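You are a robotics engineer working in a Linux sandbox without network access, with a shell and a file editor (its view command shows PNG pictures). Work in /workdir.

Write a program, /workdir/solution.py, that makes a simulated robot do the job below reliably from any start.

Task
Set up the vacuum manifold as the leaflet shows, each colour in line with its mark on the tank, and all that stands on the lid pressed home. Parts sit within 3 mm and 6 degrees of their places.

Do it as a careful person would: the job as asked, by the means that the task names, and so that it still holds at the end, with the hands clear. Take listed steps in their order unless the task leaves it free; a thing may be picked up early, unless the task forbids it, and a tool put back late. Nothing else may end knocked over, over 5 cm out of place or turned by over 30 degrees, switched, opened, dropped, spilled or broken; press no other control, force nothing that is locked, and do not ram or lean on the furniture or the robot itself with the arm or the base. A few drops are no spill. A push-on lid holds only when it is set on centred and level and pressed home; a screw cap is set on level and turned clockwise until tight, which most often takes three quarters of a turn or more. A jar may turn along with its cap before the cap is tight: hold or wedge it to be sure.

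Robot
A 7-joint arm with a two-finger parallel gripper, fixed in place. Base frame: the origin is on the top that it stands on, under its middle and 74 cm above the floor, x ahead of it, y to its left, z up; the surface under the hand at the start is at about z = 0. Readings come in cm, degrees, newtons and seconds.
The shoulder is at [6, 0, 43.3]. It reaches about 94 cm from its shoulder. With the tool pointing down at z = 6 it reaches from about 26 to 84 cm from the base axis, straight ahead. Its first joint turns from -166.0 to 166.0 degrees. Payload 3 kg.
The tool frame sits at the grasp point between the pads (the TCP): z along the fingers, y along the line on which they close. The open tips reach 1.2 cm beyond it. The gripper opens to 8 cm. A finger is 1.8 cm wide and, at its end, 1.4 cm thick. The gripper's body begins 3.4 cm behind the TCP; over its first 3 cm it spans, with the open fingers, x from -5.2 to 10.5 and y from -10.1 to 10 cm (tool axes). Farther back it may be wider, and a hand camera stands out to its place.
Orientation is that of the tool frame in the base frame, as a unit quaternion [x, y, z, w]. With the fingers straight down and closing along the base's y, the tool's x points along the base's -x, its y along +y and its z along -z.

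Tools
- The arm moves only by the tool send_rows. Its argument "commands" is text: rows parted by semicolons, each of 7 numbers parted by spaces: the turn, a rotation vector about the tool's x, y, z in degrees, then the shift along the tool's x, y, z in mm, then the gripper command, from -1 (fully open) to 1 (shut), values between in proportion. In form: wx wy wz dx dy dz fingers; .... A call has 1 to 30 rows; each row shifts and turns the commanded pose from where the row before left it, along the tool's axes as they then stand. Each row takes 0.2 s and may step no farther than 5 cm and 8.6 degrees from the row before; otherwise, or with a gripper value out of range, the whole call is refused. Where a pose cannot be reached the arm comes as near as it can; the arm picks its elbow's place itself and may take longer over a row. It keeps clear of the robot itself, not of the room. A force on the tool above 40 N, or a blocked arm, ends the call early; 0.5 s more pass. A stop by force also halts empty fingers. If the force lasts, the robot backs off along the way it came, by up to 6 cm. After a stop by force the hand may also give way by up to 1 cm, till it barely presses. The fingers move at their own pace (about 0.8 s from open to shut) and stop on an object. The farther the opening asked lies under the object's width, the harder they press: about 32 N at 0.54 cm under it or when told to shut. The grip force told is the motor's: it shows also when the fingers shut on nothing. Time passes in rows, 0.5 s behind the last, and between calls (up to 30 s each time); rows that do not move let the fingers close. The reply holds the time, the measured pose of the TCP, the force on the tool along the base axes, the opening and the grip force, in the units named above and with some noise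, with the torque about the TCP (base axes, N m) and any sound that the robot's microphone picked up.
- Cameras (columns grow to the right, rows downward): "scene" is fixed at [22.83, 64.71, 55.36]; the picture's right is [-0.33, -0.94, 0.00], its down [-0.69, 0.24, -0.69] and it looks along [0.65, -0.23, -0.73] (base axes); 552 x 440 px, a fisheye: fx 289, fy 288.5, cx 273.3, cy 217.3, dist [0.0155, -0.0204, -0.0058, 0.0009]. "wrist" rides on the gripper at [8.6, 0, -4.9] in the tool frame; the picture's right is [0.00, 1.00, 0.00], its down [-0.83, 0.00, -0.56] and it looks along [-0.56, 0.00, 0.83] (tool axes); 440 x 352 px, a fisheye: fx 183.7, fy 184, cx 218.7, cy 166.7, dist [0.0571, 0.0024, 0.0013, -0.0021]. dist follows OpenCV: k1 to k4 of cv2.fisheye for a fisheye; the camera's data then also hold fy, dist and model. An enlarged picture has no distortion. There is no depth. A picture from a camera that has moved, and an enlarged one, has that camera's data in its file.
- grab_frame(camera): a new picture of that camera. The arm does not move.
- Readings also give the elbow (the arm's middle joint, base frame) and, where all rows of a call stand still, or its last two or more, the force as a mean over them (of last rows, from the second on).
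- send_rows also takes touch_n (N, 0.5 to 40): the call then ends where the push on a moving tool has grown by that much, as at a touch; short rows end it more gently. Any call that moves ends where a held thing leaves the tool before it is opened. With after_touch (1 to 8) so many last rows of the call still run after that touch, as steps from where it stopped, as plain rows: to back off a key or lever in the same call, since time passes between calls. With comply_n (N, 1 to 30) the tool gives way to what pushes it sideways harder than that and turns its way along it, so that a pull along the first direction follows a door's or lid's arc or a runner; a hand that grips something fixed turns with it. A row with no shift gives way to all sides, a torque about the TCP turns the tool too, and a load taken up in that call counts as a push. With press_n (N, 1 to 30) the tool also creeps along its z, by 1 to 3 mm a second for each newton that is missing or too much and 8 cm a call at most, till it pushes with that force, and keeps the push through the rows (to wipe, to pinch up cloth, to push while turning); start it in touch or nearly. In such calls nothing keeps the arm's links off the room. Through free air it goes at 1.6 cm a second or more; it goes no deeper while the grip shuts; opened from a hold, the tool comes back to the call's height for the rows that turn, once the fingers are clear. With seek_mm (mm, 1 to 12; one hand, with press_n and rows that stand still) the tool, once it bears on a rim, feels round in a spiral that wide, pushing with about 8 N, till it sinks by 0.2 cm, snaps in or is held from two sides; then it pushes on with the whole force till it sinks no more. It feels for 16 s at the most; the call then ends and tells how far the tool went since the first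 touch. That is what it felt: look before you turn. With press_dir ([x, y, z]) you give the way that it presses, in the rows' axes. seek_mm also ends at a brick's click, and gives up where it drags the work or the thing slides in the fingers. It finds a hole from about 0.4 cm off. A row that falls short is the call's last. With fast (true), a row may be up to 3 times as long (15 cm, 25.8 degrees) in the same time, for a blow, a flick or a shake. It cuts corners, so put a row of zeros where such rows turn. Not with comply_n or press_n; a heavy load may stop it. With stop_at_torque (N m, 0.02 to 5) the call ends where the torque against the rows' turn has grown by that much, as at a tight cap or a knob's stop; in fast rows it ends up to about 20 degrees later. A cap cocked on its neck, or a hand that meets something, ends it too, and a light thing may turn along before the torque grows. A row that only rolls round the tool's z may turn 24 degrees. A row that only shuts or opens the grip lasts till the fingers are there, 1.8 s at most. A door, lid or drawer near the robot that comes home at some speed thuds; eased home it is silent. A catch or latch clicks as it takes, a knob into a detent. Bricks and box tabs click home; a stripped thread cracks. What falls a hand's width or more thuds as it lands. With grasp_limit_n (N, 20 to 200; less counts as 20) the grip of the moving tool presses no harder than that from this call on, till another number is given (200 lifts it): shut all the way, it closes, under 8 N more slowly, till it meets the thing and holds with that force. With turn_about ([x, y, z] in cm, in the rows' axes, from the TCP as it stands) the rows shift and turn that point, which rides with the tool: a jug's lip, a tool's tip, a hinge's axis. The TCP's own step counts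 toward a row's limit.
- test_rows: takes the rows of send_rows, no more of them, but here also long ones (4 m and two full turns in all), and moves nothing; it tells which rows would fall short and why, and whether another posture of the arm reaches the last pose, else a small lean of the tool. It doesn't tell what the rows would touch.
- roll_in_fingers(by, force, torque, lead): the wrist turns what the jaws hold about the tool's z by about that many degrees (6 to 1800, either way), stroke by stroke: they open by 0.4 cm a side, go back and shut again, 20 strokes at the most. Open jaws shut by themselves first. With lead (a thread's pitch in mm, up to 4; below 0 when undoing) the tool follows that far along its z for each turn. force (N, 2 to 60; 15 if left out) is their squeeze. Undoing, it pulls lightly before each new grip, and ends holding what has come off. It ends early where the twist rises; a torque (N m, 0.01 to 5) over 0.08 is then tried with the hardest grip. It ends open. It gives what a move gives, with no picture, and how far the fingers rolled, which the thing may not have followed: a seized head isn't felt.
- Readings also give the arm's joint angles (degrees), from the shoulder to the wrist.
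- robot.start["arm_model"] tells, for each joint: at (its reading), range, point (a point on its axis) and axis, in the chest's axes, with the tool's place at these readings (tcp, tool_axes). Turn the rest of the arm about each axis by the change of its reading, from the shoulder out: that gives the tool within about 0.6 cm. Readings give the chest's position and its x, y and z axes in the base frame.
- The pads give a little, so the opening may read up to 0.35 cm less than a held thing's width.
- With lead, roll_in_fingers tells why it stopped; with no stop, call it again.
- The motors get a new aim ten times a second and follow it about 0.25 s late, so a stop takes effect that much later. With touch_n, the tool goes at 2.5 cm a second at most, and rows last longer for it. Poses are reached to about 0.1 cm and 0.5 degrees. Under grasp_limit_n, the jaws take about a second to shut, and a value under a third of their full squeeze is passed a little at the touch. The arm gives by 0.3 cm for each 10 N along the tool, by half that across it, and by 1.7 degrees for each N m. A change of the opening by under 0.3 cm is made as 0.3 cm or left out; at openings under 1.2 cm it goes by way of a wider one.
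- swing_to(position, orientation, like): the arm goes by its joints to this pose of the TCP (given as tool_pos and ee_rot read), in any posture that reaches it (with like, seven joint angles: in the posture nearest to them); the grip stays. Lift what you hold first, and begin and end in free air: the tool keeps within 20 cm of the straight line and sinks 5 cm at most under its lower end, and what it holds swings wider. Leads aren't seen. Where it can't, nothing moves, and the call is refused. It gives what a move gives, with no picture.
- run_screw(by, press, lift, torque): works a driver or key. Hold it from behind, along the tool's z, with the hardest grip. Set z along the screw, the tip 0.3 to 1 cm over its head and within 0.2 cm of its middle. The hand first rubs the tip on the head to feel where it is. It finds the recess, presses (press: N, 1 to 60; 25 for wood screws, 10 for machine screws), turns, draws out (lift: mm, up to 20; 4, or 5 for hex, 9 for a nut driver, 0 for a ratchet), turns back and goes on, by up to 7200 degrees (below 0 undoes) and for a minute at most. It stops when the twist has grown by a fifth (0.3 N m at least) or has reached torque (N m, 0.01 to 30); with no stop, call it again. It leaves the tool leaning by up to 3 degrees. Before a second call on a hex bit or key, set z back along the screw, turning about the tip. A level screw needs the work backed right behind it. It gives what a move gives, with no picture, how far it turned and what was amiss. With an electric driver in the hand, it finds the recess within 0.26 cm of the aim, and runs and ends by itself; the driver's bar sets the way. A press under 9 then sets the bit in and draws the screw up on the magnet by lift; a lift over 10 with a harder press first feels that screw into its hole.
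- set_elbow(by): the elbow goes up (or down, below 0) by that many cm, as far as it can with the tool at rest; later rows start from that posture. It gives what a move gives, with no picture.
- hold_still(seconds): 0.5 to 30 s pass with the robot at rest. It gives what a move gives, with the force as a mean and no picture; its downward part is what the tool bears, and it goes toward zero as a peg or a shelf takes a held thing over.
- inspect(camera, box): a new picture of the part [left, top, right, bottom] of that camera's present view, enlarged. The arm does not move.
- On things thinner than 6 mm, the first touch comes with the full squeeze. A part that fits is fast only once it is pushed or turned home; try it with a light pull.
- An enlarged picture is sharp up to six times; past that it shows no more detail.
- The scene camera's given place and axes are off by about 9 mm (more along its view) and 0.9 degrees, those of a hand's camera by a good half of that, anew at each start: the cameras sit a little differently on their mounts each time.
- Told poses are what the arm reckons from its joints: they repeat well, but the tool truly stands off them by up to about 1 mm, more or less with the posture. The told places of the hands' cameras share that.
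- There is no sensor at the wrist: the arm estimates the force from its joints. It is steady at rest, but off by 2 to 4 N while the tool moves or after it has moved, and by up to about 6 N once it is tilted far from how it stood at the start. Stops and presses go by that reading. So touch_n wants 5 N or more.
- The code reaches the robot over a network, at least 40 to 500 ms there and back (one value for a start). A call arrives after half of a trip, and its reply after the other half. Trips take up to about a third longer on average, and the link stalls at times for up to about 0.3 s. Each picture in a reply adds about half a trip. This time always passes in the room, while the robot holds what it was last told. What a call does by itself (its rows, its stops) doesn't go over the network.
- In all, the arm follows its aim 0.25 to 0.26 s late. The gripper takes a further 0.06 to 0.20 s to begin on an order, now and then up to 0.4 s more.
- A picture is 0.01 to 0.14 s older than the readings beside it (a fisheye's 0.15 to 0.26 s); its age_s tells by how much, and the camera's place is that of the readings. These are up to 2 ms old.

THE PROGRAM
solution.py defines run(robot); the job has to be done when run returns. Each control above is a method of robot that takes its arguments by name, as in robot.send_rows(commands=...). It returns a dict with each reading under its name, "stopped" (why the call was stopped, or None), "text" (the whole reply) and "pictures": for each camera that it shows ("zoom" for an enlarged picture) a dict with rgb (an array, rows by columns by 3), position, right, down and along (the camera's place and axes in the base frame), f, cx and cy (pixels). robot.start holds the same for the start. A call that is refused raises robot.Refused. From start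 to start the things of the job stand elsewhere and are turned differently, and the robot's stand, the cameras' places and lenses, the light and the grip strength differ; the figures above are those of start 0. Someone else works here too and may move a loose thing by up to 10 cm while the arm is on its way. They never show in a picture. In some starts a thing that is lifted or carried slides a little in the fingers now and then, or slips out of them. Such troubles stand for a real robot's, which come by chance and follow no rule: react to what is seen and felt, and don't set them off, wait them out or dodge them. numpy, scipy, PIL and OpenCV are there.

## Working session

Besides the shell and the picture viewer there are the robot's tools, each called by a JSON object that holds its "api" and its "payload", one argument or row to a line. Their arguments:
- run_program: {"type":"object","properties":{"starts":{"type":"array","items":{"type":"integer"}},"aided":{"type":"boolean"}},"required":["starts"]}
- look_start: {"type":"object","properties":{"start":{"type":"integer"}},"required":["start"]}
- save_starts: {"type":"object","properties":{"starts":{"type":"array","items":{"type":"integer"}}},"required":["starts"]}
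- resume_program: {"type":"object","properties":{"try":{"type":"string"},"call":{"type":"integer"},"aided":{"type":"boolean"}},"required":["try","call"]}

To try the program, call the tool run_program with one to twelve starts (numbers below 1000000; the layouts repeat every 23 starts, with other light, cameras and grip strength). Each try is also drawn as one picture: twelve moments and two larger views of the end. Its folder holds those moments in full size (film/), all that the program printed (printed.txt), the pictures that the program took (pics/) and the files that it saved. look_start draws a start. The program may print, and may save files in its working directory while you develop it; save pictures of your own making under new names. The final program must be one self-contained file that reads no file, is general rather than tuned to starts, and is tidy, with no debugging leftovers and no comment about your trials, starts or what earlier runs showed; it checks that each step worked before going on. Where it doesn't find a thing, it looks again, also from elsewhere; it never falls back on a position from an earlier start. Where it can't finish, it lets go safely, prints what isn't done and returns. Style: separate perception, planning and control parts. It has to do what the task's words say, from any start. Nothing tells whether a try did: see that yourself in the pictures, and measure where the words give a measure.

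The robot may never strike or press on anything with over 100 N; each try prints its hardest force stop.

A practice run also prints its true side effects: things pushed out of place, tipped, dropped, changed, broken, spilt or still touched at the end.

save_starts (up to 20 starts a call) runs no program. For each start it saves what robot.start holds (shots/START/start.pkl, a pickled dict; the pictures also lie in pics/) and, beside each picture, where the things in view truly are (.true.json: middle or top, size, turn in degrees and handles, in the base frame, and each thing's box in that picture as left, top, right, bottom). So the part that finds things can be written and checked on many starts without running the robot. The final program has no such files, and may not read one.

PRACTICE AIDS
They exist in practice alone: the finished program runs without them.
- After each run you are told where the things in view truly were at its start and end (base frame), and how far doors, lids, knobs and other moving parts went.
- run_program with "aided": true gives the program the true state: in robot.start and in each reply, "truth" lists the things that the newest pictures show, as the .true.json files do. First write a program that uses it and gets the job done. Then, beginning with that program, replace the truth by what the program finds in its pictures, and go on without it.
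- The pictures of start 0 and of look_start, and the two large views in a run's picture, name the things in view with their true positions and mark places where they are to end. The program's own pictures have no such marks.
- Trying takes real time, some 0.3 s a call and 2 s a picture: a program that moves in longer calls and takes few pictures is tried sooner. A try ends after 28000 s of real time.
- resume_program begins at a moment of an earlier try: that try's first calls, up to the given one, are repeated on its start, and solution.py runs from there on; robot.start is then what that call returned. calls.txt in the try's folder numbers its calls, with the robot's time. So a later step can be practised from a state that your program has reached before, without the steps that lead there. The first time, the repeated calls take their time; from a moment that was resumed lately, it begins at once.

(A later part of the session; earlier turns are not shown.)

View /workdir/v/a.png

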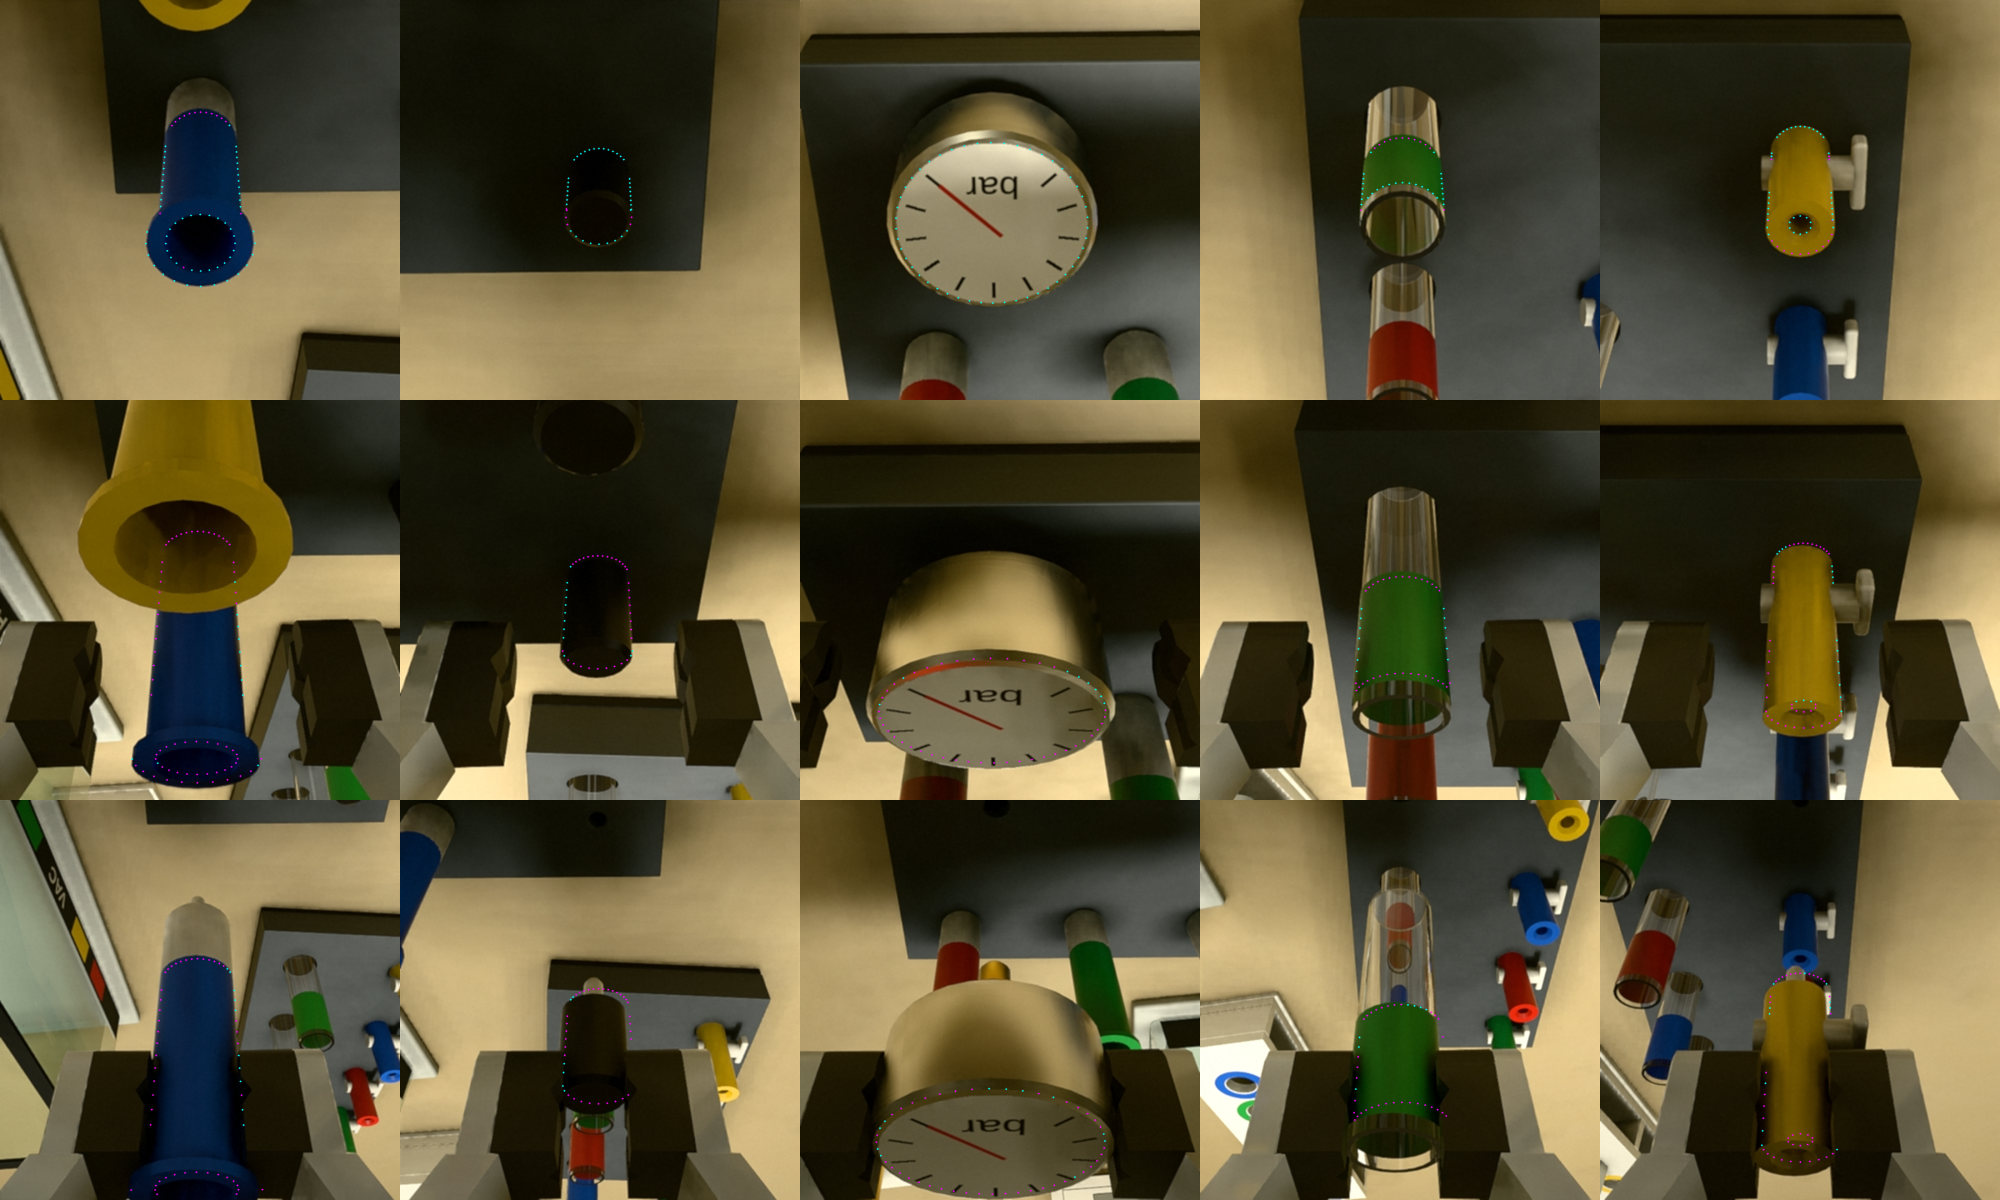

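```bash
cd /workdir; ls; wc -l src/* dev/*; cat src/a_base.py src/b_models.py
```

```text
dev
pics
runs
shots
solution.py
src
start0
v
  172 src/a_base.py
  278 src/b_models.py
  240 src/c_percept.py
  174 src/d_plan.py
   88 src/e_control.py
  295 src/f_job.py
    4 dev/build.sh
   61 dev/core0.py
   22 dev/e1.py
   28 dev/e2.py
   31 dev/e3.py
   15 dev/e4.py
   96 dev/explib.py
  103 dev/hooks.py
   22 dev/lay.py
   82 dev/meas.py
   20 dev/meas2.py
   13 dev/meas3.py
   18 dev/meas4.py
   19 dev/mont.py
    9 dev/t_col.py
   17 dev/t_hand.py
   18 dev/t_ik.py
   41 dev/t_plan.py
    7 dev/t_prof.py
   26 dev/t_search.py
   24 dev/view.py
    6 dev/x_short.py
 1929 total
"""Sets up the vacuum manifold as its leaflet shows.

The carrier goes into the tank, the vials into the carrier and the lid onto the tank; then
the gauge, the stoppers, the taps and the cartridges are pressed home on the lid.

Lengths are in cm. A pose is a 4 x 4 matrix. The frame of the tank, the carrier and the lid
has x towards the blue end and y away from the side that bears the tank's colour marks.
"""
import heapq
import itertools
from collections import namedtuple

import cv2
import numpy as np
from scipy.spatial.transform import Rotation


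class Trouble(Exception):
    """A step did not work; it may be tried again."""


class Dropped(Trouble):
    """The fingers no longer hold what they held."""


class Lost(Trouble):
    """A thing is not where it was last seen."""

    def __init__(self, thing):
        super().__init__(f"the {thing.name} is not where it was")
        self.thing = thing


class Stuck(Exception):
    """The job cannot be carried on."""


# ======================================================================================
# Geometry
# ======================================================================================

SHOULDER = np.array([6.0, 0.0])


def shift(x=0.0, y=0.0, z=0.0, yaw=0.0):
    """An upright pose; yaw is in degrees."""
    c, s = np.cos(np.radians(yaw)), np.sin(np.radians(yaw))
    return np.array([[c, -s, 0, x], [s, c, 0, y], [0, 0, 1, z], [0, 0, 0, 1.0]])


def nudge(step):
    """The pose made of a shift and a rotation vector in degrees."""
    pose = shift(*step[:3])
    pose[:3, :3] = cv2.Rodrigues(np.radians(np.asarray(step[3:6], float)))[0]
    return pose


def step_between(start, end):
    """The shift and the rotation vector that lead from one pose to another, in its axes."""
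    between = invert(start) @ end
    turn = Rotation.from_matrix(between[:3, :3]).as_rotvec(degrees=True)
    return np.r_[between[:3, 3], turn]


def invert(pose):
    inverse = np.eye(4)
    inverse[:3, :3] = pose[:3, :3].T
    inverse[:3, 3] = -pose[:3, :3].T @ pose[:3, 3]
    return inverse


def apply(pose, points):
    return np.asarray(points, float) @ pose[:3, :3].T + pose[:3, 3]


def raised(pose, by):
    return shift(z=by) @ pose


def at_height(pose, z):
    return raised(pose, z - pose[2, 3])


def wrapped(angle, middle=0.0):
    return (angle - middle + 180) % 360 - 180 + middle


def yaw_of(pose):
    return np.degrees(np.arctan2(pose[1, 0], pose[0, 0]))


def tilt_of(pose):
    return np.degrees(np.arccos(np.clip(pose[2, 2], -1, 1)))


def hand_pose(point, heading, lean=0.0):
    """The tool at a point, its camera facing the heading, its fingers leaning that way."""
    return shift(*point, heading) @ nudge([0, 0, 0, 0, 180 - lean, 0])


def heading_of(hand):
    return np.degrees(np.arctan2(-hand[0, 1], hand[1, 1]))


def to_polar(hand):
    """Radius and azimuth about the shoulder, height, the wrist's twist and the lean."""
    x, y = hand[:2, 3] - SHOULDER
    azimuth, heading = np.degrees(np.arctan2(y, x)), heading_of(hand)
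    fingers = (shift(yaw=-heading) @ hand)[:3, 2]
    return np.array([np.hypot(x, y), azimuth, hand[2, 3], wrapped(azimuth - heading, -45),
                     np.degrees(np.arctan2(fingers[0], -fingers[2]))])


def from_polar(radius, azimuth, z, twist=0.0, lean=0.0):
    x, y = SHOULDER + radius * shift(yaw=azimuth)[:2, 0]
    return hand_pose([x, y, z], azimuth - twist, lean)


class Block:
    """A box or a post that the hand must keep off. Unless it is clear it blocks the view."""

    def __init__(self, pose, half, rounding=0.0, clear=False):
        self.pose, self.half = pose, np.asarray(half, float)
        self.rounding, self.clear = rounding, clear

    @classmethod
    def box(cls, x, y, half_x, half_y, bottom, top, rounding=0.0):
        return cls(shift(x, y, (bottom + top) / 2), [half_x, half_y, (top - bottom) / 2], rounding)

    @classmethod
    def post(cls, x, y, radius, bottom, top):
        return cls.box(x, y, radius, radius, bottom, top, radius)

    def placed(self, pose):
        return Block(pose @ self.pose, self.half, self.rounding, self.clear)

    def corners(self):
        return apply(self.pose, np.array(list(itertools.product((-1, 1), repeat=3))) * self.half)

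    def skin(self, spacing):
        """Points on the block's faces."""
        lines = [np.linspace(-h, h, int(np.ceil(2 * h / spacing)) + 1) for h in self.half]
        grid = np.stack(np.meshgrid(*lines), -1).reshape(-1, 3)
        grid = grid[np.isclose(np.abs(grid), self.half).any(1)]
        if self.rounding:
            reach = np.linalg.norm(grid[:, :2], axis=1, keepdims=True)
            grid[:, :2] *= self.rounding / np.maximum(reach, self.rounding)
        return apply(self.pose, grid)

    def distance(self, points):
        """How far each point lies outside the block."""
        local = self.pose[:3, :3].T @ (points - self.pose[:3, 3]).T
        x, y, z = np.maximum(np.abs(local) - self.half[:, None]
                             + [[self.rounding], [self.rounding], [0]], 0)
        return np.sqrt(np.maximum(np.sqrt(x * x + y * y) - self.rounding, 0) ** 2 + z * z)

    def hides(self, points, eye):
        """Which points the block hides from an eye; those on its own faces stay visible."""
        local, half = invert(self.pose), self.half - 0.1
        points = apply(local, points)
        ray = apply(local, eye) - points + 1e-9
        first, second = (-half - points) / ray, (half - points) / ray
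        enter, leave = np.minimum(first, second).max(1), np.maximum(first, second).min(1)
        if self.rounding:
            square = (ray[:, :2] ** 2).sum(1)
            middle = -(points[:, :2] * ray[:, :2]).sum(1) / square
            chord = middle ** 2 + (half[0] ** 2 - (points[:, :2] ** 2).sum(1)) / square
            chord = np.sqrt(np.maximum(chord, 0))
            enter, leave = np.maximum(enter, middle - chord), np.minimum(leave, middle + chord)
        return np.maximum(enter, 0) < np.minimum(leave, 1)


# ======================================================================================
# Models: the measures of the kit and of the robot, and the edges that a camera sees
# ======================================================================================

TONES = {name: np.array(weights, float) for name, weights in dict(
    red=(1, -1, 0), yellow=(.5, .5, -1), green=(-1, 1, 0), blue=(-1, 0, 1),
    white=(0, 0, 1), light=(.4, .4, .2), dark=(-.4, -.4, -.2)).items()}
HUES = dict(red=2, yellow=48, green=130, blue=215)
STATIONS = dict(red=-6.8, yellow=-3.6, green=3.6, blue=6.8)
END_PORTS = (-10.0, 10.0)
TRAY_COLUMNS, TRAY_ROW, TRAY_TOP = (-7.5, -2.5, 2.5, 7.5), 2.75, 1.8
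TANK_FLOOR, TANK_RIM, MARK_HEIGHT = 1.2, 8.6, 1.65
CARRIER_FLOOR, CARRIER_TOP = 0.4, 3.2
LID_SPIGOT, LID_TOP, PORT_TOP, SOCKET_TOP = 0.6, 1.8, 2.7, 3.8

# height: from foot to top; entry: how deep the foot goes into its seat; grip: the height
# of the TCP over the foot; lean_rise: what it grows by for each degree that the hand leans;
# width: between the pads; press: the push that seats it, in N; keyed: its turn matters.
Kind = namedtuple("Kind", "name height entry grip lean_rise width press keyed")
CARRIER = Kind("carrier", 6.4, TANK_RIM - TANK_FLOOR, 6.2, 0.005, 1.3, 0, True)
VIAL = Kind("vial", 5.8, CARRIER_TOP - CARRIER_FLOOR, 5.8, 0.02, 1.6, 0, False)
LID = Kind("lid", SOCKET_TOP, LID_SPIGOT, 3.3, 0.01, 2.44, 15, True)
GAUGE = Kind("gauge", 3.7, 1.1, 3.2, 0.0, 3.95, 25, True)
STOPPER = Kind("stopper", 2.5, 0.8, 2.3, 0.01, 1.26, 25, False)
TAP = Kind("tap", 3.8, 0.8, 3.65, 0.01, 1.26, 25, True)
CARTRIDGE = Kind("cartridge", 6.6, 0.8, 5.5, 0.0, 1.56, 25, False)
COLOURED_BANDS = {VIAL: (4.0, 5.4), TAP: (2.4, 3.7), CARTRIDGE: (3.2, 6.2)}

SHOULDER_HEIGHT, ARM_LENGTHS, ELBOW_OFFSET = 43.3, (31.6, 38.4), 8.25
WRIST_OFFSET, HAND_LENGTH = 8.8, 20.7
JOINT_RANGES = np.array([[-160, 160], [-96, 96], [-160, 160], [36, 172.5], [-120, 120],
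                         [-30, 175], [-204, 114]])
STAND_PLATE = Block.box(-2.6, 4.3, 17.4, 17.4, 6.7, 10.0)
STAND = [STAND_PLATE, Block.post(0, 0, 11.0, 0, 6.7), Block.post(*SHOULDER, 8.5, 10.0, 50.0)]
HAND_BODY = [Block.box(0, 0, 2.1, 10.3, -11.5, -3.4), Block.box(-4.2, 0, 1.1, 2.0, -8.8, -4.4),
             Block(nudge([9.45, 0, -6.6, 0, -34, 0]), [1.7, 2.0, 1.3])]


def finger_blocks(opening):
    """The pads and the slanting shanks of the two fingers, in the tool frame."""
    blocks = []
    for side in (-1, 1):
        blocks.append(Block.box(0, side * (opening / 2 + 0.73), 0.9, 0.73, -0.7, 1.2))
        blocks.append(Block(nudge([0, side * (opening / 2 + 1.8), -1.7, side * 33, 0, 0]),
                            [1.05, 0.35, 1.25]))
    return blocks


Samples = namedtuple("Samples", "points tangents outward tones")


class Outline:
    """Points on a thing's edges. Each has a tone that is stronger inside than outside."""

    def __init__(self):
        self.rows = np.zeros((0, 5, 3))
        self.tubes = []

    def _add(self, points, tangents, outward, tone, facing):
        columns = np.broadcast_arrays(points, tangents, outward, tone, facing)
        self.rows = np.concatenate([self.rows, np.stack(columns, 1)])
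        return self

    @staticmethod
    def _circle(x, y, z, radius, count):
        angles = np.arange(count) * 2 * np.pi / count
        radial = np.c_[np.cos(angles), np.sin(angles), np.zeros(count)]
        return [x, y, z] + radius * radial, np.cross([0, 0, 1], radial), radial

    def disc(self, x, y, z, radius, tone, count=24, far_only=False):
        """The border of a level disc."""
        points, tangents, radial = self._circle(x, y, z, radius, count)
        return self._add(points, tangents, radial, tone, [0, 0, 0.2] - radial * far_only)

    def hem(self, z, radius, tone, way, count=40):
        """The lower (way -1) or upper (way 1) border of a band round the z axis."""
        points, tangents, radial = self._circle(0, 0, z, radius, count)
        return self._add(points, tangents, [0, 0, way], tone, radial)

    def line(self, start, end, outward, tone, count, facing=(0, 0, 0)):
        start, end = np.array(start, float), np.array(end, float)
        points = np.linspace(start, end, count + 2)[1:-1]
        return self._add(points, (end - start) / np.linalg.norm(end - start), outward, tone, facing)

    def rectangle(self, half_x, half_y, z, tone, facing=0, counts=(22, 12)):
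        """The border of a level plate; facing 1 keeps its near sides, -1 its far sides."""
        for side in (-1, 1):
            across, along = np.array([0, side, 0]), np.array([side, 0, 0])
            self.line([-half_x, side * half_y, z], [half_x, side * half_y, z], across, tone,
                      counts[0], facing * across)
            self.line([side * half_x, -half_y, z], [side * half_x, half_y, z], along, tone,
                      counts[1], facing * along)
        return self

    def tube(self, bottom, top, radius, tone, count=8):
        """The two flanks of a cylinder round the z axis."""
        self.tubes.append((np.eye(4), np.linspace(bottom, top, count + 2)[1:-1], radius, tone))
        return self

    def join(self, other, pose):
        rows = other.rows.copy()
        rows[:, 0] = apply(pose, rows[:, 0])
        rows[:, [1, 2, 4]] = rows[:, [1, 2, 4]] @ pose[:3, :3].T
        self.rows = np.concatenate([self.rows, rows])
        self.tubes += [(pose @ tube[0],) + tube[1:] for tube in other.tubes]
        return self

    def seen_from(self, eye):
        """The samples that face an eye, given in the thing's frame."""
        sight = eye - self.rows[:, 0]
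        sight /= np.linalg.norm(sight, axis=1, keepdims=True)
        grazing = np.where(np.abs(self.rows[:, 2, 2]) > 0.5, 0.2, 0.0)
        rows = [self.rows[(self.rows[:, 4] * sight).sum(1) >= grazing, :4]]
        for pose, heights, radius, tone in self.tubes:
            x, y, _ = apply(invert(pose), eye)
            if np.hypot(x, y) < 3 * radius:
                continue
            for side in (-1, 1):
                angle = np.arctan2(y, x) + side * np.arccos(radius / np.hypot(x, y))
                outward = pose[:3, :3] @ [np.cos(angle), np.sin(angle), 0]
                points = pose[:3, 3] + radius * outward + np.outer(heights, pose[:3, 2])
                rows.append(np.stack(np.broadcast_arrays(points, pose[:3, 2], outward, tone), 1))
        return Samples(*np.concatenate(rows).transpose(1, 0, 2))


class Thing:
    """Something on the bench. It stands by itself, or at a seat on its holder."""

    def __init__(self, name, outline, blocks, kind=None, colour=None, level=None):
        self.name, self.outline, self.own_blocks = name, outline, blocks
        self.kind, self.colour = kind, colour
        self.level = level
        self.holder, self.seat = None, None

    @property
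    def pose(self):
        if self.holder is None or self.seat is None:
            return self.seat
        return self.holder.pose @ self.seat

    def put(self, pose, holder=None):
        self.holder = holder
        self.seat = pose if holder is None or pose is None else invert(holder.pose) @ pose

    def seen_at(self, pose):
        """Notes a new place; whatever bears the thing has moved along with it."""
        if self.holder is None:
            self.seat = pose
        else:
            self.holder.seen_at(pose @ invert(self.seat))

    def root(self):
        """What stands on the bench and bears the thing."""
        return self if self.holder is None else self.holder.root()

    def depth(self):
        """How far the thing has to rise to come free of what holds it."""
        return 0.0 if self.holder is None else self.holder.level - self.seat[2, 3]

    def blocks(self, pose=None):
        pose = self.pose if pose is None else pose
        return [] if pose is None else [block.placed(pose) for block in self.own_blocks]

    def corners(self, pose=None):
        return np.concatenate([block.corners() for block in self.blocks(pose)])


def make_tank():
    outline = Outline().rectangle(11.7, 4.0, TANK_RIM, TONES["dark"])
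    outline.rectangle(11.0, 3.3, TANK_RIM, TONES["light"])
    blocks = [Block.box(0, 0, 12.5, 5.0, 0, 0.8), Block.box(13.1, 0, 1.5, 0.8, 5.0, 7.0)]
    for side in (-1, 1):
        blocks.append(Block.box(0, side * 3.65, 11.7, 0.35, TANK_RIM - 0.6, TANK_RIM))
        blocks.append(Block.box(side * 11.35, 0, 0.35, 4.0, TANK_RIM - 0.6, TANK_RIM))
        for wall in (Block.box(0, side * 3.65, 11.7, 0.35, 0.8, TANK_RIM - 0.6),
                     Block.box(side * 11.35, 0, 0.35, 4.0, 0.8, TANK_RIM - 0.6)):
            blocks.append(Block(wall.pose, wall.half, clear=True))
    return Thing("tank", outline, blocks, level=TANK_RIM)


def colour_rings(z, outer, inner):
    outline = Outline()
    for colour, x in STATIONS.items():
        outline.disc(x, 0, z, outer, TONES[colour]).disc(x, 0, z, inner, -TONES[colour], 18)
    return outline


def make_carrier():
    outline = colour_rings(CARRIER_TOP, 1.5, 0.95)
    outline.rectangle(10.8, 2.9, CARRIER_TOP, TONES["white"], -1, (14, 6))
    blocks = [Block.box(0, 0, 10.8, 3.1, 0, CARRIER_TOP),
              Block.box(0, 0, 1.1, 0.65, CARRIER_TOP, CARRIER.height)]
    return Thing("carrier", outline, blocks, CARRIER, level=CARRIER_TOP)


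def make_lid():
    outline = colour_rings(LID_TOP, 1.42, 0.87)
    outline.rectangle(11.7, 3.98, LID_TOP, TONES["white"], -1, (14, 6))
    blocks = [Block.box(0, 0, 11.7, 4.0, 0, LID_TOP), Block.post(0, 0, 1.22, LID_TOP, SOCKET_TOP)]
    for x in (*STATIONS.values(), *END_PORTS):
        outline.disc(x, 0, PORT_TOP - 0.08, 0.21, TONES["dark"], 8)
        blocks.append(Block.post(x, 0, 0.55, LID_TOP, PORT_TOP - 0.03))
    return Thing("lid", outline, blocks, LID, level=LID_TOP)


def make_part(kind, colour=None):
    """A small part, in a frame at its foot."""
    outline, tone = Outline(), TONES.get(colour)
    if kind is VIAL:
        outline.tube(3.8, 5.6, 0.81, tone).hem(3.8, 0.81, tone, -1).hem(5.6, 0.81, tone, 1)
        blocks = [Block.post(0, 0, 0.8, 0, 5.8)]
    elif kind is TAP:
        outline.tube(0.8, 1.5, 0.63, tone, 4).tube(2.4, 3.8, 0.63, tone, 6)
        outline.hem(0.8, 0.63, tone, -1).disc(0, 0, 3.8, 0.63, tone, 24, True)
        outline.disc(0, 0, 3.72, 0.21, -tone, 10)
        blocks = [Block.post(0, 0, 0.63, 0.8, 3.8), Block.box(0, -0.35, 0.35, 1.2, 1.5, 2.2),
                  Block.box(0, -1.35, 0.8, 0.15, 1.55, 2.15)]
    elif kind is CARTRIDGE:
        outline.tube(2.8, 6.0, 0.78, tone, 12).hem(2.8, 0.78, tone, -1)
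        outline.disc(0, 0, 6.65, 0.635, -tone).disc(0, 0, 6.65, 1.0, tone, 24, True)
        blocks = [Block.post(0, 0, 0.78, 0.8, 6.4), Block.post(0, 0, 1.0, 6.4, 6.65)]
    elif kind is STOPPER:
        outline.tube(0.9, 2.4, 0.63, TONES["dark"]).hem(0.85, 0.63, TONES["dark"], -1)
        outline.disc(0, 0, 2.45, 0.63, TONES["dark"], 24, True)
        blocks = [Block.post(0, 0, 0.63, 0.8, 2.5)]
    else:
        outline.disc(0, 0, 3.8, 1.82, TONES["white"], 48)
        blocks = [Block.post(0, 0, 2.0, 2.0, 3.75), Block.post(0, 0, 0.6, 1.1, 2.0)]
    name = kind.name if colour is None else f"{colour} {kind.name}"
    return Thing(name, outline, blocks, kind, colour, kind.height)


def make_tray():
    outline = Outline().rectangle(10.0, 5.0, TRAY_TOP, TONES["dark"], -1, (26, 16))
    return Thing("tray", outline, [Block.box(0, 0, 10.0, 5.0, 0, TRAY_TOP)], level=TRAY_TOP)


def tray_row(side, depth, columns=TRAY_COLUMNS):
    return [shift(x, side * TRAY_ROW, TRAY_TOP - depth) for x in columns]


TRAY_PLANS = {
    "vial tray": {VIAL: tray_row(1, 1.4), TAP: tray_row(-1, TAP.entry)},
    "cartridge tray": {CARTRIDGE: tray_row(1, CARTRIDGE.entry),
                       STOPPER: tray_row(-1, STOPPER.entry, TRAY_COLUMNS[:2]),
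                       GAUGE: tray_row(-1, GAUGE.entry, [6.0])},
}


class Bench:
    """All that is known of the things and of their places."""

    def __init__(self):
        self.tank, self.carrier, self.lid = make_tank(), make_carrier(), make_lid()
        self.trays = []
        self.things = [self.tank, self.carrier, self.lid]

    def parts(self, kind, colour=None):
        return [thing for thing in self.things if thing.kind is kind and thing.colour == colour]

    def family(self, thing):
        """The thing and all that it bears."""
        borne = [self.family(other) for other in self.things if other.holder is thing]
        return sum(borne, [thing])

    def blocks(self, without=()):
        return STAND + [block for thing in self.things if thing not in without
                        for block in thing.blocks()]

    def outline(self, thing):
        """The edges of the thing and of all that it bears, in its frame."""
        outline = Outline().join(thing.outline, np.eye(4))
        for other in self.things:
            if other.holder is thing:
                outline.join(self.outline(other), other.seat)
        return outline
```

```bash
cd /workdir; cat src/c_percept.py
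```

```text
# ======================================================================================
# Perception
# ======================================================================================

class Picture:
    """One picture of the hand camera, with the camera's told pose and its lens."""

    def __init__(self, data):
        self.data = data
        self.image = cv2.GaussianBlur(data["rgb"].astype(np.float32), (0, 0), 0.8)
        self.told = shift(*data["position"])
        axes = np.array([data["right"], data["down"], data["along"]]).T
        self.told[:3, :3] = Rotation.from_matrix(axes).as_matrix()

    def project(self, points):
        """The pixels of points given in the camera's frame."""
        lens = self.data
        if "dist" in lens:
            radius = np.hypot(points[:, 0], points[:, 1]) + 1e-9
            angle = np.minimum(np.arctan2(radius, points[:, 2]), 1.5)
            scale = angle * np.polyval([*lens["dist"][::-1], 1], angle ** 2) / radius
        else:
            scale = 1 / np.maximum(points[:, 2], 1e-3)
        focal = [lens["f"], lens.get("fy", lens["f"])]
        return points[:, :2] * scale[:, None] * focal + [lens["cx"], lens["cy"]]

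    def shows(self, pixels, border=4):
        rows, columns = self.image.shape[:2]
        inside = ((pixels > border) & (pixels < [columns - border - 1, rows - border - 1])).all(1)
        if "dist" in self.data:
            off_centre = np.linalg.norm(pixels - [self.data["cx"], self.data["cy"]], axis=1)
            inside &= off_centre < 1.15 * self.data["f"]
        return inside

    def sample(self, pixels):
        """The colours at an array of pixels that has two leading axes."""
        return cv2.remap(self.image, pixels.astype(np.float32), None, cv2.INTER_LINEAR,
                         borderMode=cv2.BORDER_REPLICATE)


def unhidden(points, eye, blocks):
    free = np.ones(len(points), bool)
    for block in blocks:
        if not block.clear:
            free &= ~block.hides(points, eye)
    return free


Edges = namedtuple("Edges", "points pixels normals found")


def find_edges(picture, outline, blocks, in_camera, reach):
    """Looks for each visible sample's edge within so many pixels of where it should be."""
    eye = invert(in_camera)[:3, 3]
    samples = outline.seen_from(eye)
    pixels = picture.project(apply(in_camera, samples.points))
    visible = picture.shows(pixels) & unhidden(samples.points, eye, blocks)
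    if not visible.any():
        return Edges(np.zeros((0, 3)), np.zeros((0, 2)), np.zeros((0, 2)), np.zeros(0, bool))
    points, tangents, outward, tones = (column[visible] for column in samples)
    pixels = pixels[visible]
    along = picture.project(apply(in_camera, points + 0.02 * tangents)) - pixels
    along /= np.linalg.norm(along, axis=1, keepdims=True) + 1e-12
    normals = along[:, ::-1] * [1, -1]
    out = picture.project(apply(in_camera, points + 0.02 * outward)) - pixels
    normals *= np.sign((normals * out).sum(1, keepdims=True))

    offsets = np.arange(-reach - 1.5, reach + 1.6, 0.5)
    across = pixels[:, None] + offsets[:, None] * normals[:, None]
    colours = sum(picture.sample(across + k * along[:, None]) for k in (-1.5, 0, 1.5)) / 3
    profile = (colours * tones[:, None]).sum(2)
    fall = profile[:, :-2] - profile[:, 2:]
    before, middle, after = fall[:, :-2], fall[:, 1:-1], fall[:, 2:]
    peaks = np.where((middle >= before) & (middle > after), middle, 0)
    best = (peaks * np.exp(-0.5 * (offsets[2:-2] / reach) ** 2)).argmax(1)
    pick = np.arange(len(points)), best
    curve = np.minimum(before[pick] - 2 * middle[pick] + after[pick], -1e-6)
    offset = offsets[2:-2][best] + np.clip(0.25 * (before[pick] - after[pick]) / curve, -.25, .25)
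    floor = 1.0 + 0.012 * colours.mean((1, 2))
    return Edges(points, pixels + offset[:, None] * normals, normals, peaks[pick] > floor)


Sight = namedtuple("Sight", "picture outline blocks in_camera")
Fit = namedtuple("Fit", "values support count")


def fit_edges(sights, spread, reaches):
    """Finds the values for which the outlines lie on the pictures' edges.

    Each sight's in_camera(values) is its thing's pose in the camera's frame; spread says
    how far from zero each value may be. The support is the share of the visible edges that
    agree, counted apart for the thing's x and y, whichever is the less.
    """
    spread = np.r_[spread, 0.5]
    values = np.zeros(len(spread))

    def misses(values, edges):
        return np.concatenate([
            ((sight.picture.project(apply(sight.in_camera(values), seen.points)) - seen.pixels)
             * seen.normals).sum(1) for sight, seen in zip(sights, edges)]) + values[-1]

    for reach in reaches:
        edges = [find_edges(*sight[:3], sight.in_camera(values), reach) for sight in sights]
        found = np.concatenate([seen.found for seen in edges])
        if found.sum() < 8:
            return Fit(values[:-1], 0.0, 0)
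        miss = misses(values, edges)
        slopes = np.array([misses(values + 1e-3 * unit, edges) - miss
                           for unit in np.eye(len(values))]).T / 1e-3
        step = np.zeros(len(values))
        for scale in np.geomspace(reach, max(0.5, reach / 6), 10):
            weights = found / (1 + ((miss + slopes @ step) / scale) ** 2) / (2 * scale) ** 2
            normal = slopes.T @ (weights[:, None] * slopes) + np.diag(spread ** -2.0)
            step = -np.linalg.solve(normal, slopes.T @ (weights * miss) + values / spread ** 2)
        values = values + step
    tolerance = np.concatenate([np.full(len(seen.found), 0.9 + sight.picture.data["f"] / 700)
                                for sight, seen in zip(sights, edges)])
    agree = found & (np.abs(miss + slopes @ step) < tolerance)
    pull = slopes[:, :2] ** 2
    support = (pull[agree].sum(0) / (pull.sum(0) + 0.04 * pull.sum() + 1e-9)).min()
    return Fit(values[:-1], support, int(agree.sum()))


def search_plane(picture, camera, outline, height, centre, radius, count):
    """The likeliest upright poses of a flat outline in a level plane, best first."""
    cell = 0.4
    margin = int(13 / cell)
    size = 2 * int(radius / cell) + 1
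    line = (np.arange(size + 2 * margin) - size // 2 - margin) * cell
    grid = np.stack(np.meshgrid(centre[0] + line, centre[1] + line, [height]), -1).reshape(-1, 3)
    in_camera = apply(invert(camera), grid)
    pixels = picture.project(in_camera)
    shown = (picture.shows(pixels) & (in_camera[:, 2] > 0)).reshape(len(line), len(line))
    plane = picture.sample(pixels.reshape(len(line), len(line), 2))
    floor = 0.2 * cv2.blur(plane.mean(2), (3, 3)) + 6
    ways = np.arange(16) * np.pi / 8
    samples = outline.seen_from(np.array([0, 0, 1e3]))
    tones, tone_of = np.unique(samples.tones, axis=0, return_inverse=True)
    replies = []
    for tone in tones:
        channel = plane @ tone.astype(np.float32)
        dx, dy = (cv2.Sobel(channel, -1, *order, scale=-0.25) for order in ((1, 0), (0, 1)))
        gain = shown / (np.hypot(dx, dy) + floor)
        replies.append([cv2.dilate(((dx * np.cos(way) + dy * np.sin(way)) * gain).astype("f"),
                                   cv2.getStructuringElement(cv2.MORPH_CROSS, (3, 3)))
                        for way in ways])
    yaws = np.arange(0, 360, 3.0)
    best, best_yaw = np.full((size, size), -1, "f"), np.zeros((size, size))
    for yaw in yaws:
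        cells = np.rint(apply(shift(yaw=yaw), samples.points)[:, :2] / cell).astype(int) + margin
        outward = np.arctan2(samples.outward[:, 1], samples.outward[:, 0]) + np.radians(yaw)
        score = np.zeros((size, size), "f")
        for (x, y), way, tone in zip(cells, np.rint(outward * 8 / np.pi) % 16, tone_of.ravel()):
            score += replies[tone][int(way)][y:y + size, x:x + size]
        best_yaw[score > best] = yaw
        np.maximum(best, score, out=best)
    places = []
    for _ in range(count):
        row, column = np.unravel_index(best.argmax(), best.shape)
        places.append((centre[0] + line[column + margin], centre[1] + line[row + margin],
                       best_yaw[row, column]))
        cv2.circle(best, (int(column), int(row)), int(2.5 / cell), -1, -1)
    return places


def colour_shares(picture, camera, points):
    """For each of the kit's colours, the share of the points that show it."""
    pixels = picture.project(apply(invert(camera), points))
    hue, saturation, value = cv2.cvtColor(picture.sample(pixels[None]), cv2.COLOR_RGB2HSV)[0].T
    vivid = picture.shows(pixels) & (saturation > 0.5) & (value > 20)
    return {colour: np.mean(vivid & (np.abs(wrapped(hue - middle)) < width))
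            for (colour, middle), width in zip(HUES.items(), (20, 16, 45, 35))}


class Eye:
    """The hand camera: takes pictures and fits the models to them."""

    def __init__(self, robot, arm):
        self.robot, self.arm = robot, arm
        self.lens = Picture(robot.start["pictures"]["wrist"])
        self.in_hand = invert(arm.pose) @ self.lens.told
        self.mount = np.eye(4)

    def camera(self, picture):
        return picture.told @ self.mount

    def wide(self):
        return Picture(self.robot.grab_frame(camera="wrist")["pictures"]["wrist"])

    def zoom(self, points):
        """An enlarged picture that takes in the points, as far as the lens allows."""
        camera = self.arm.pose @ self.in_hand @ self.mount
        pixels = self.lens.project(apply(invert(camera), points))
        centre = np.array([self.lens.data["cx"], self.lens.data["cy"]])
        pixels = np.clip(pixels, centre - [180, 140], centre + [180, 105])
        box = [*np.floor(pixels.min(0) - 8), *np.ceil(pixels.max(0) + 8)]
        reply = self.robot.inspect(camera="wrist", box=[int(side) for side in box])
        return Picture(reply["pictures"]["zoom"])

    def fit(self, picture, outline, pose, blocks, spread, reach, pivot=None):
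        """The pose near the given one that suits the picture, and how well it does.

        The spread is given along and about the axes of the pivot, the reach in cm.
        """
        pivot = pose if pivot is None else pivot
        camera = self.camera(picture)
        to_camera, rest = invert(camera) @ pivot, invert(pivot) @ pose
        sight = Sight(picture, outline, [block.placed(invert(pose)) for block in blocks],
                      lambda values: to_camera @ nudge(values) @ rest)
        first = max(3.0, reach * picture.data["f"] / np.linalg.norm(to_camera[:3, 3]))
        reaches = [first, *np.geomspace(first, 2.5, 2 + int(np.log2(first / 2.5) * 1.5)), 2.5]
        fit = fit_edges([sight], spread, reaches)
        return pivot @ nudge(fit.values) @ rest, fit

    def search(self, picture, outline, level, base, blocks, centre, radius, count=4):
        """Poses of a thing that stands at the base height, anywhere round the centre."""
        results = []
        for x, y, yaw in search_plane(picture, self.camera(picture), outline, base + level,
                                      centre, radius, count):
            results.append(self.fit(picture, outline, shift(x, y, base, yaw), blocks,
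                                    [2, 2, 0.3, 0.02, 0.02, 5], 0.6))
        return sorted(results, key=lambda result: -result[1].support)

    def calibrate(self, views, tank):
        """Works out how the camera sits on its mount from pictures of the tank's rim."""
        def sight(picture, blocks):
            return Sight(picture, tank.outline, [block.placed(invert(pose)) for block in blocks],
                         lambda values: invert(picture.told @ mount @ nudge(values[3:9]))
                         @ pose @ shift(values[0], values[1], 0, values[2]))

        pose, mount = at_height(tank.pose, 0), self.mount
        fit = fit_edges([sight(*view) for view in views], [1, 1, 2, .6, .6, .6, .8, .8, .8],
                        [16, 16, 12, 8, 6, 4, 3, 2.5, 2.5])
        if fit.support < 0.7:
            return False
        self.mount = mount @ nudge(fit.values[3:9])
        tank.put(pose @ shift(fit.values[0], fit.values[1], 0, fit.values[2]))
        return True
```

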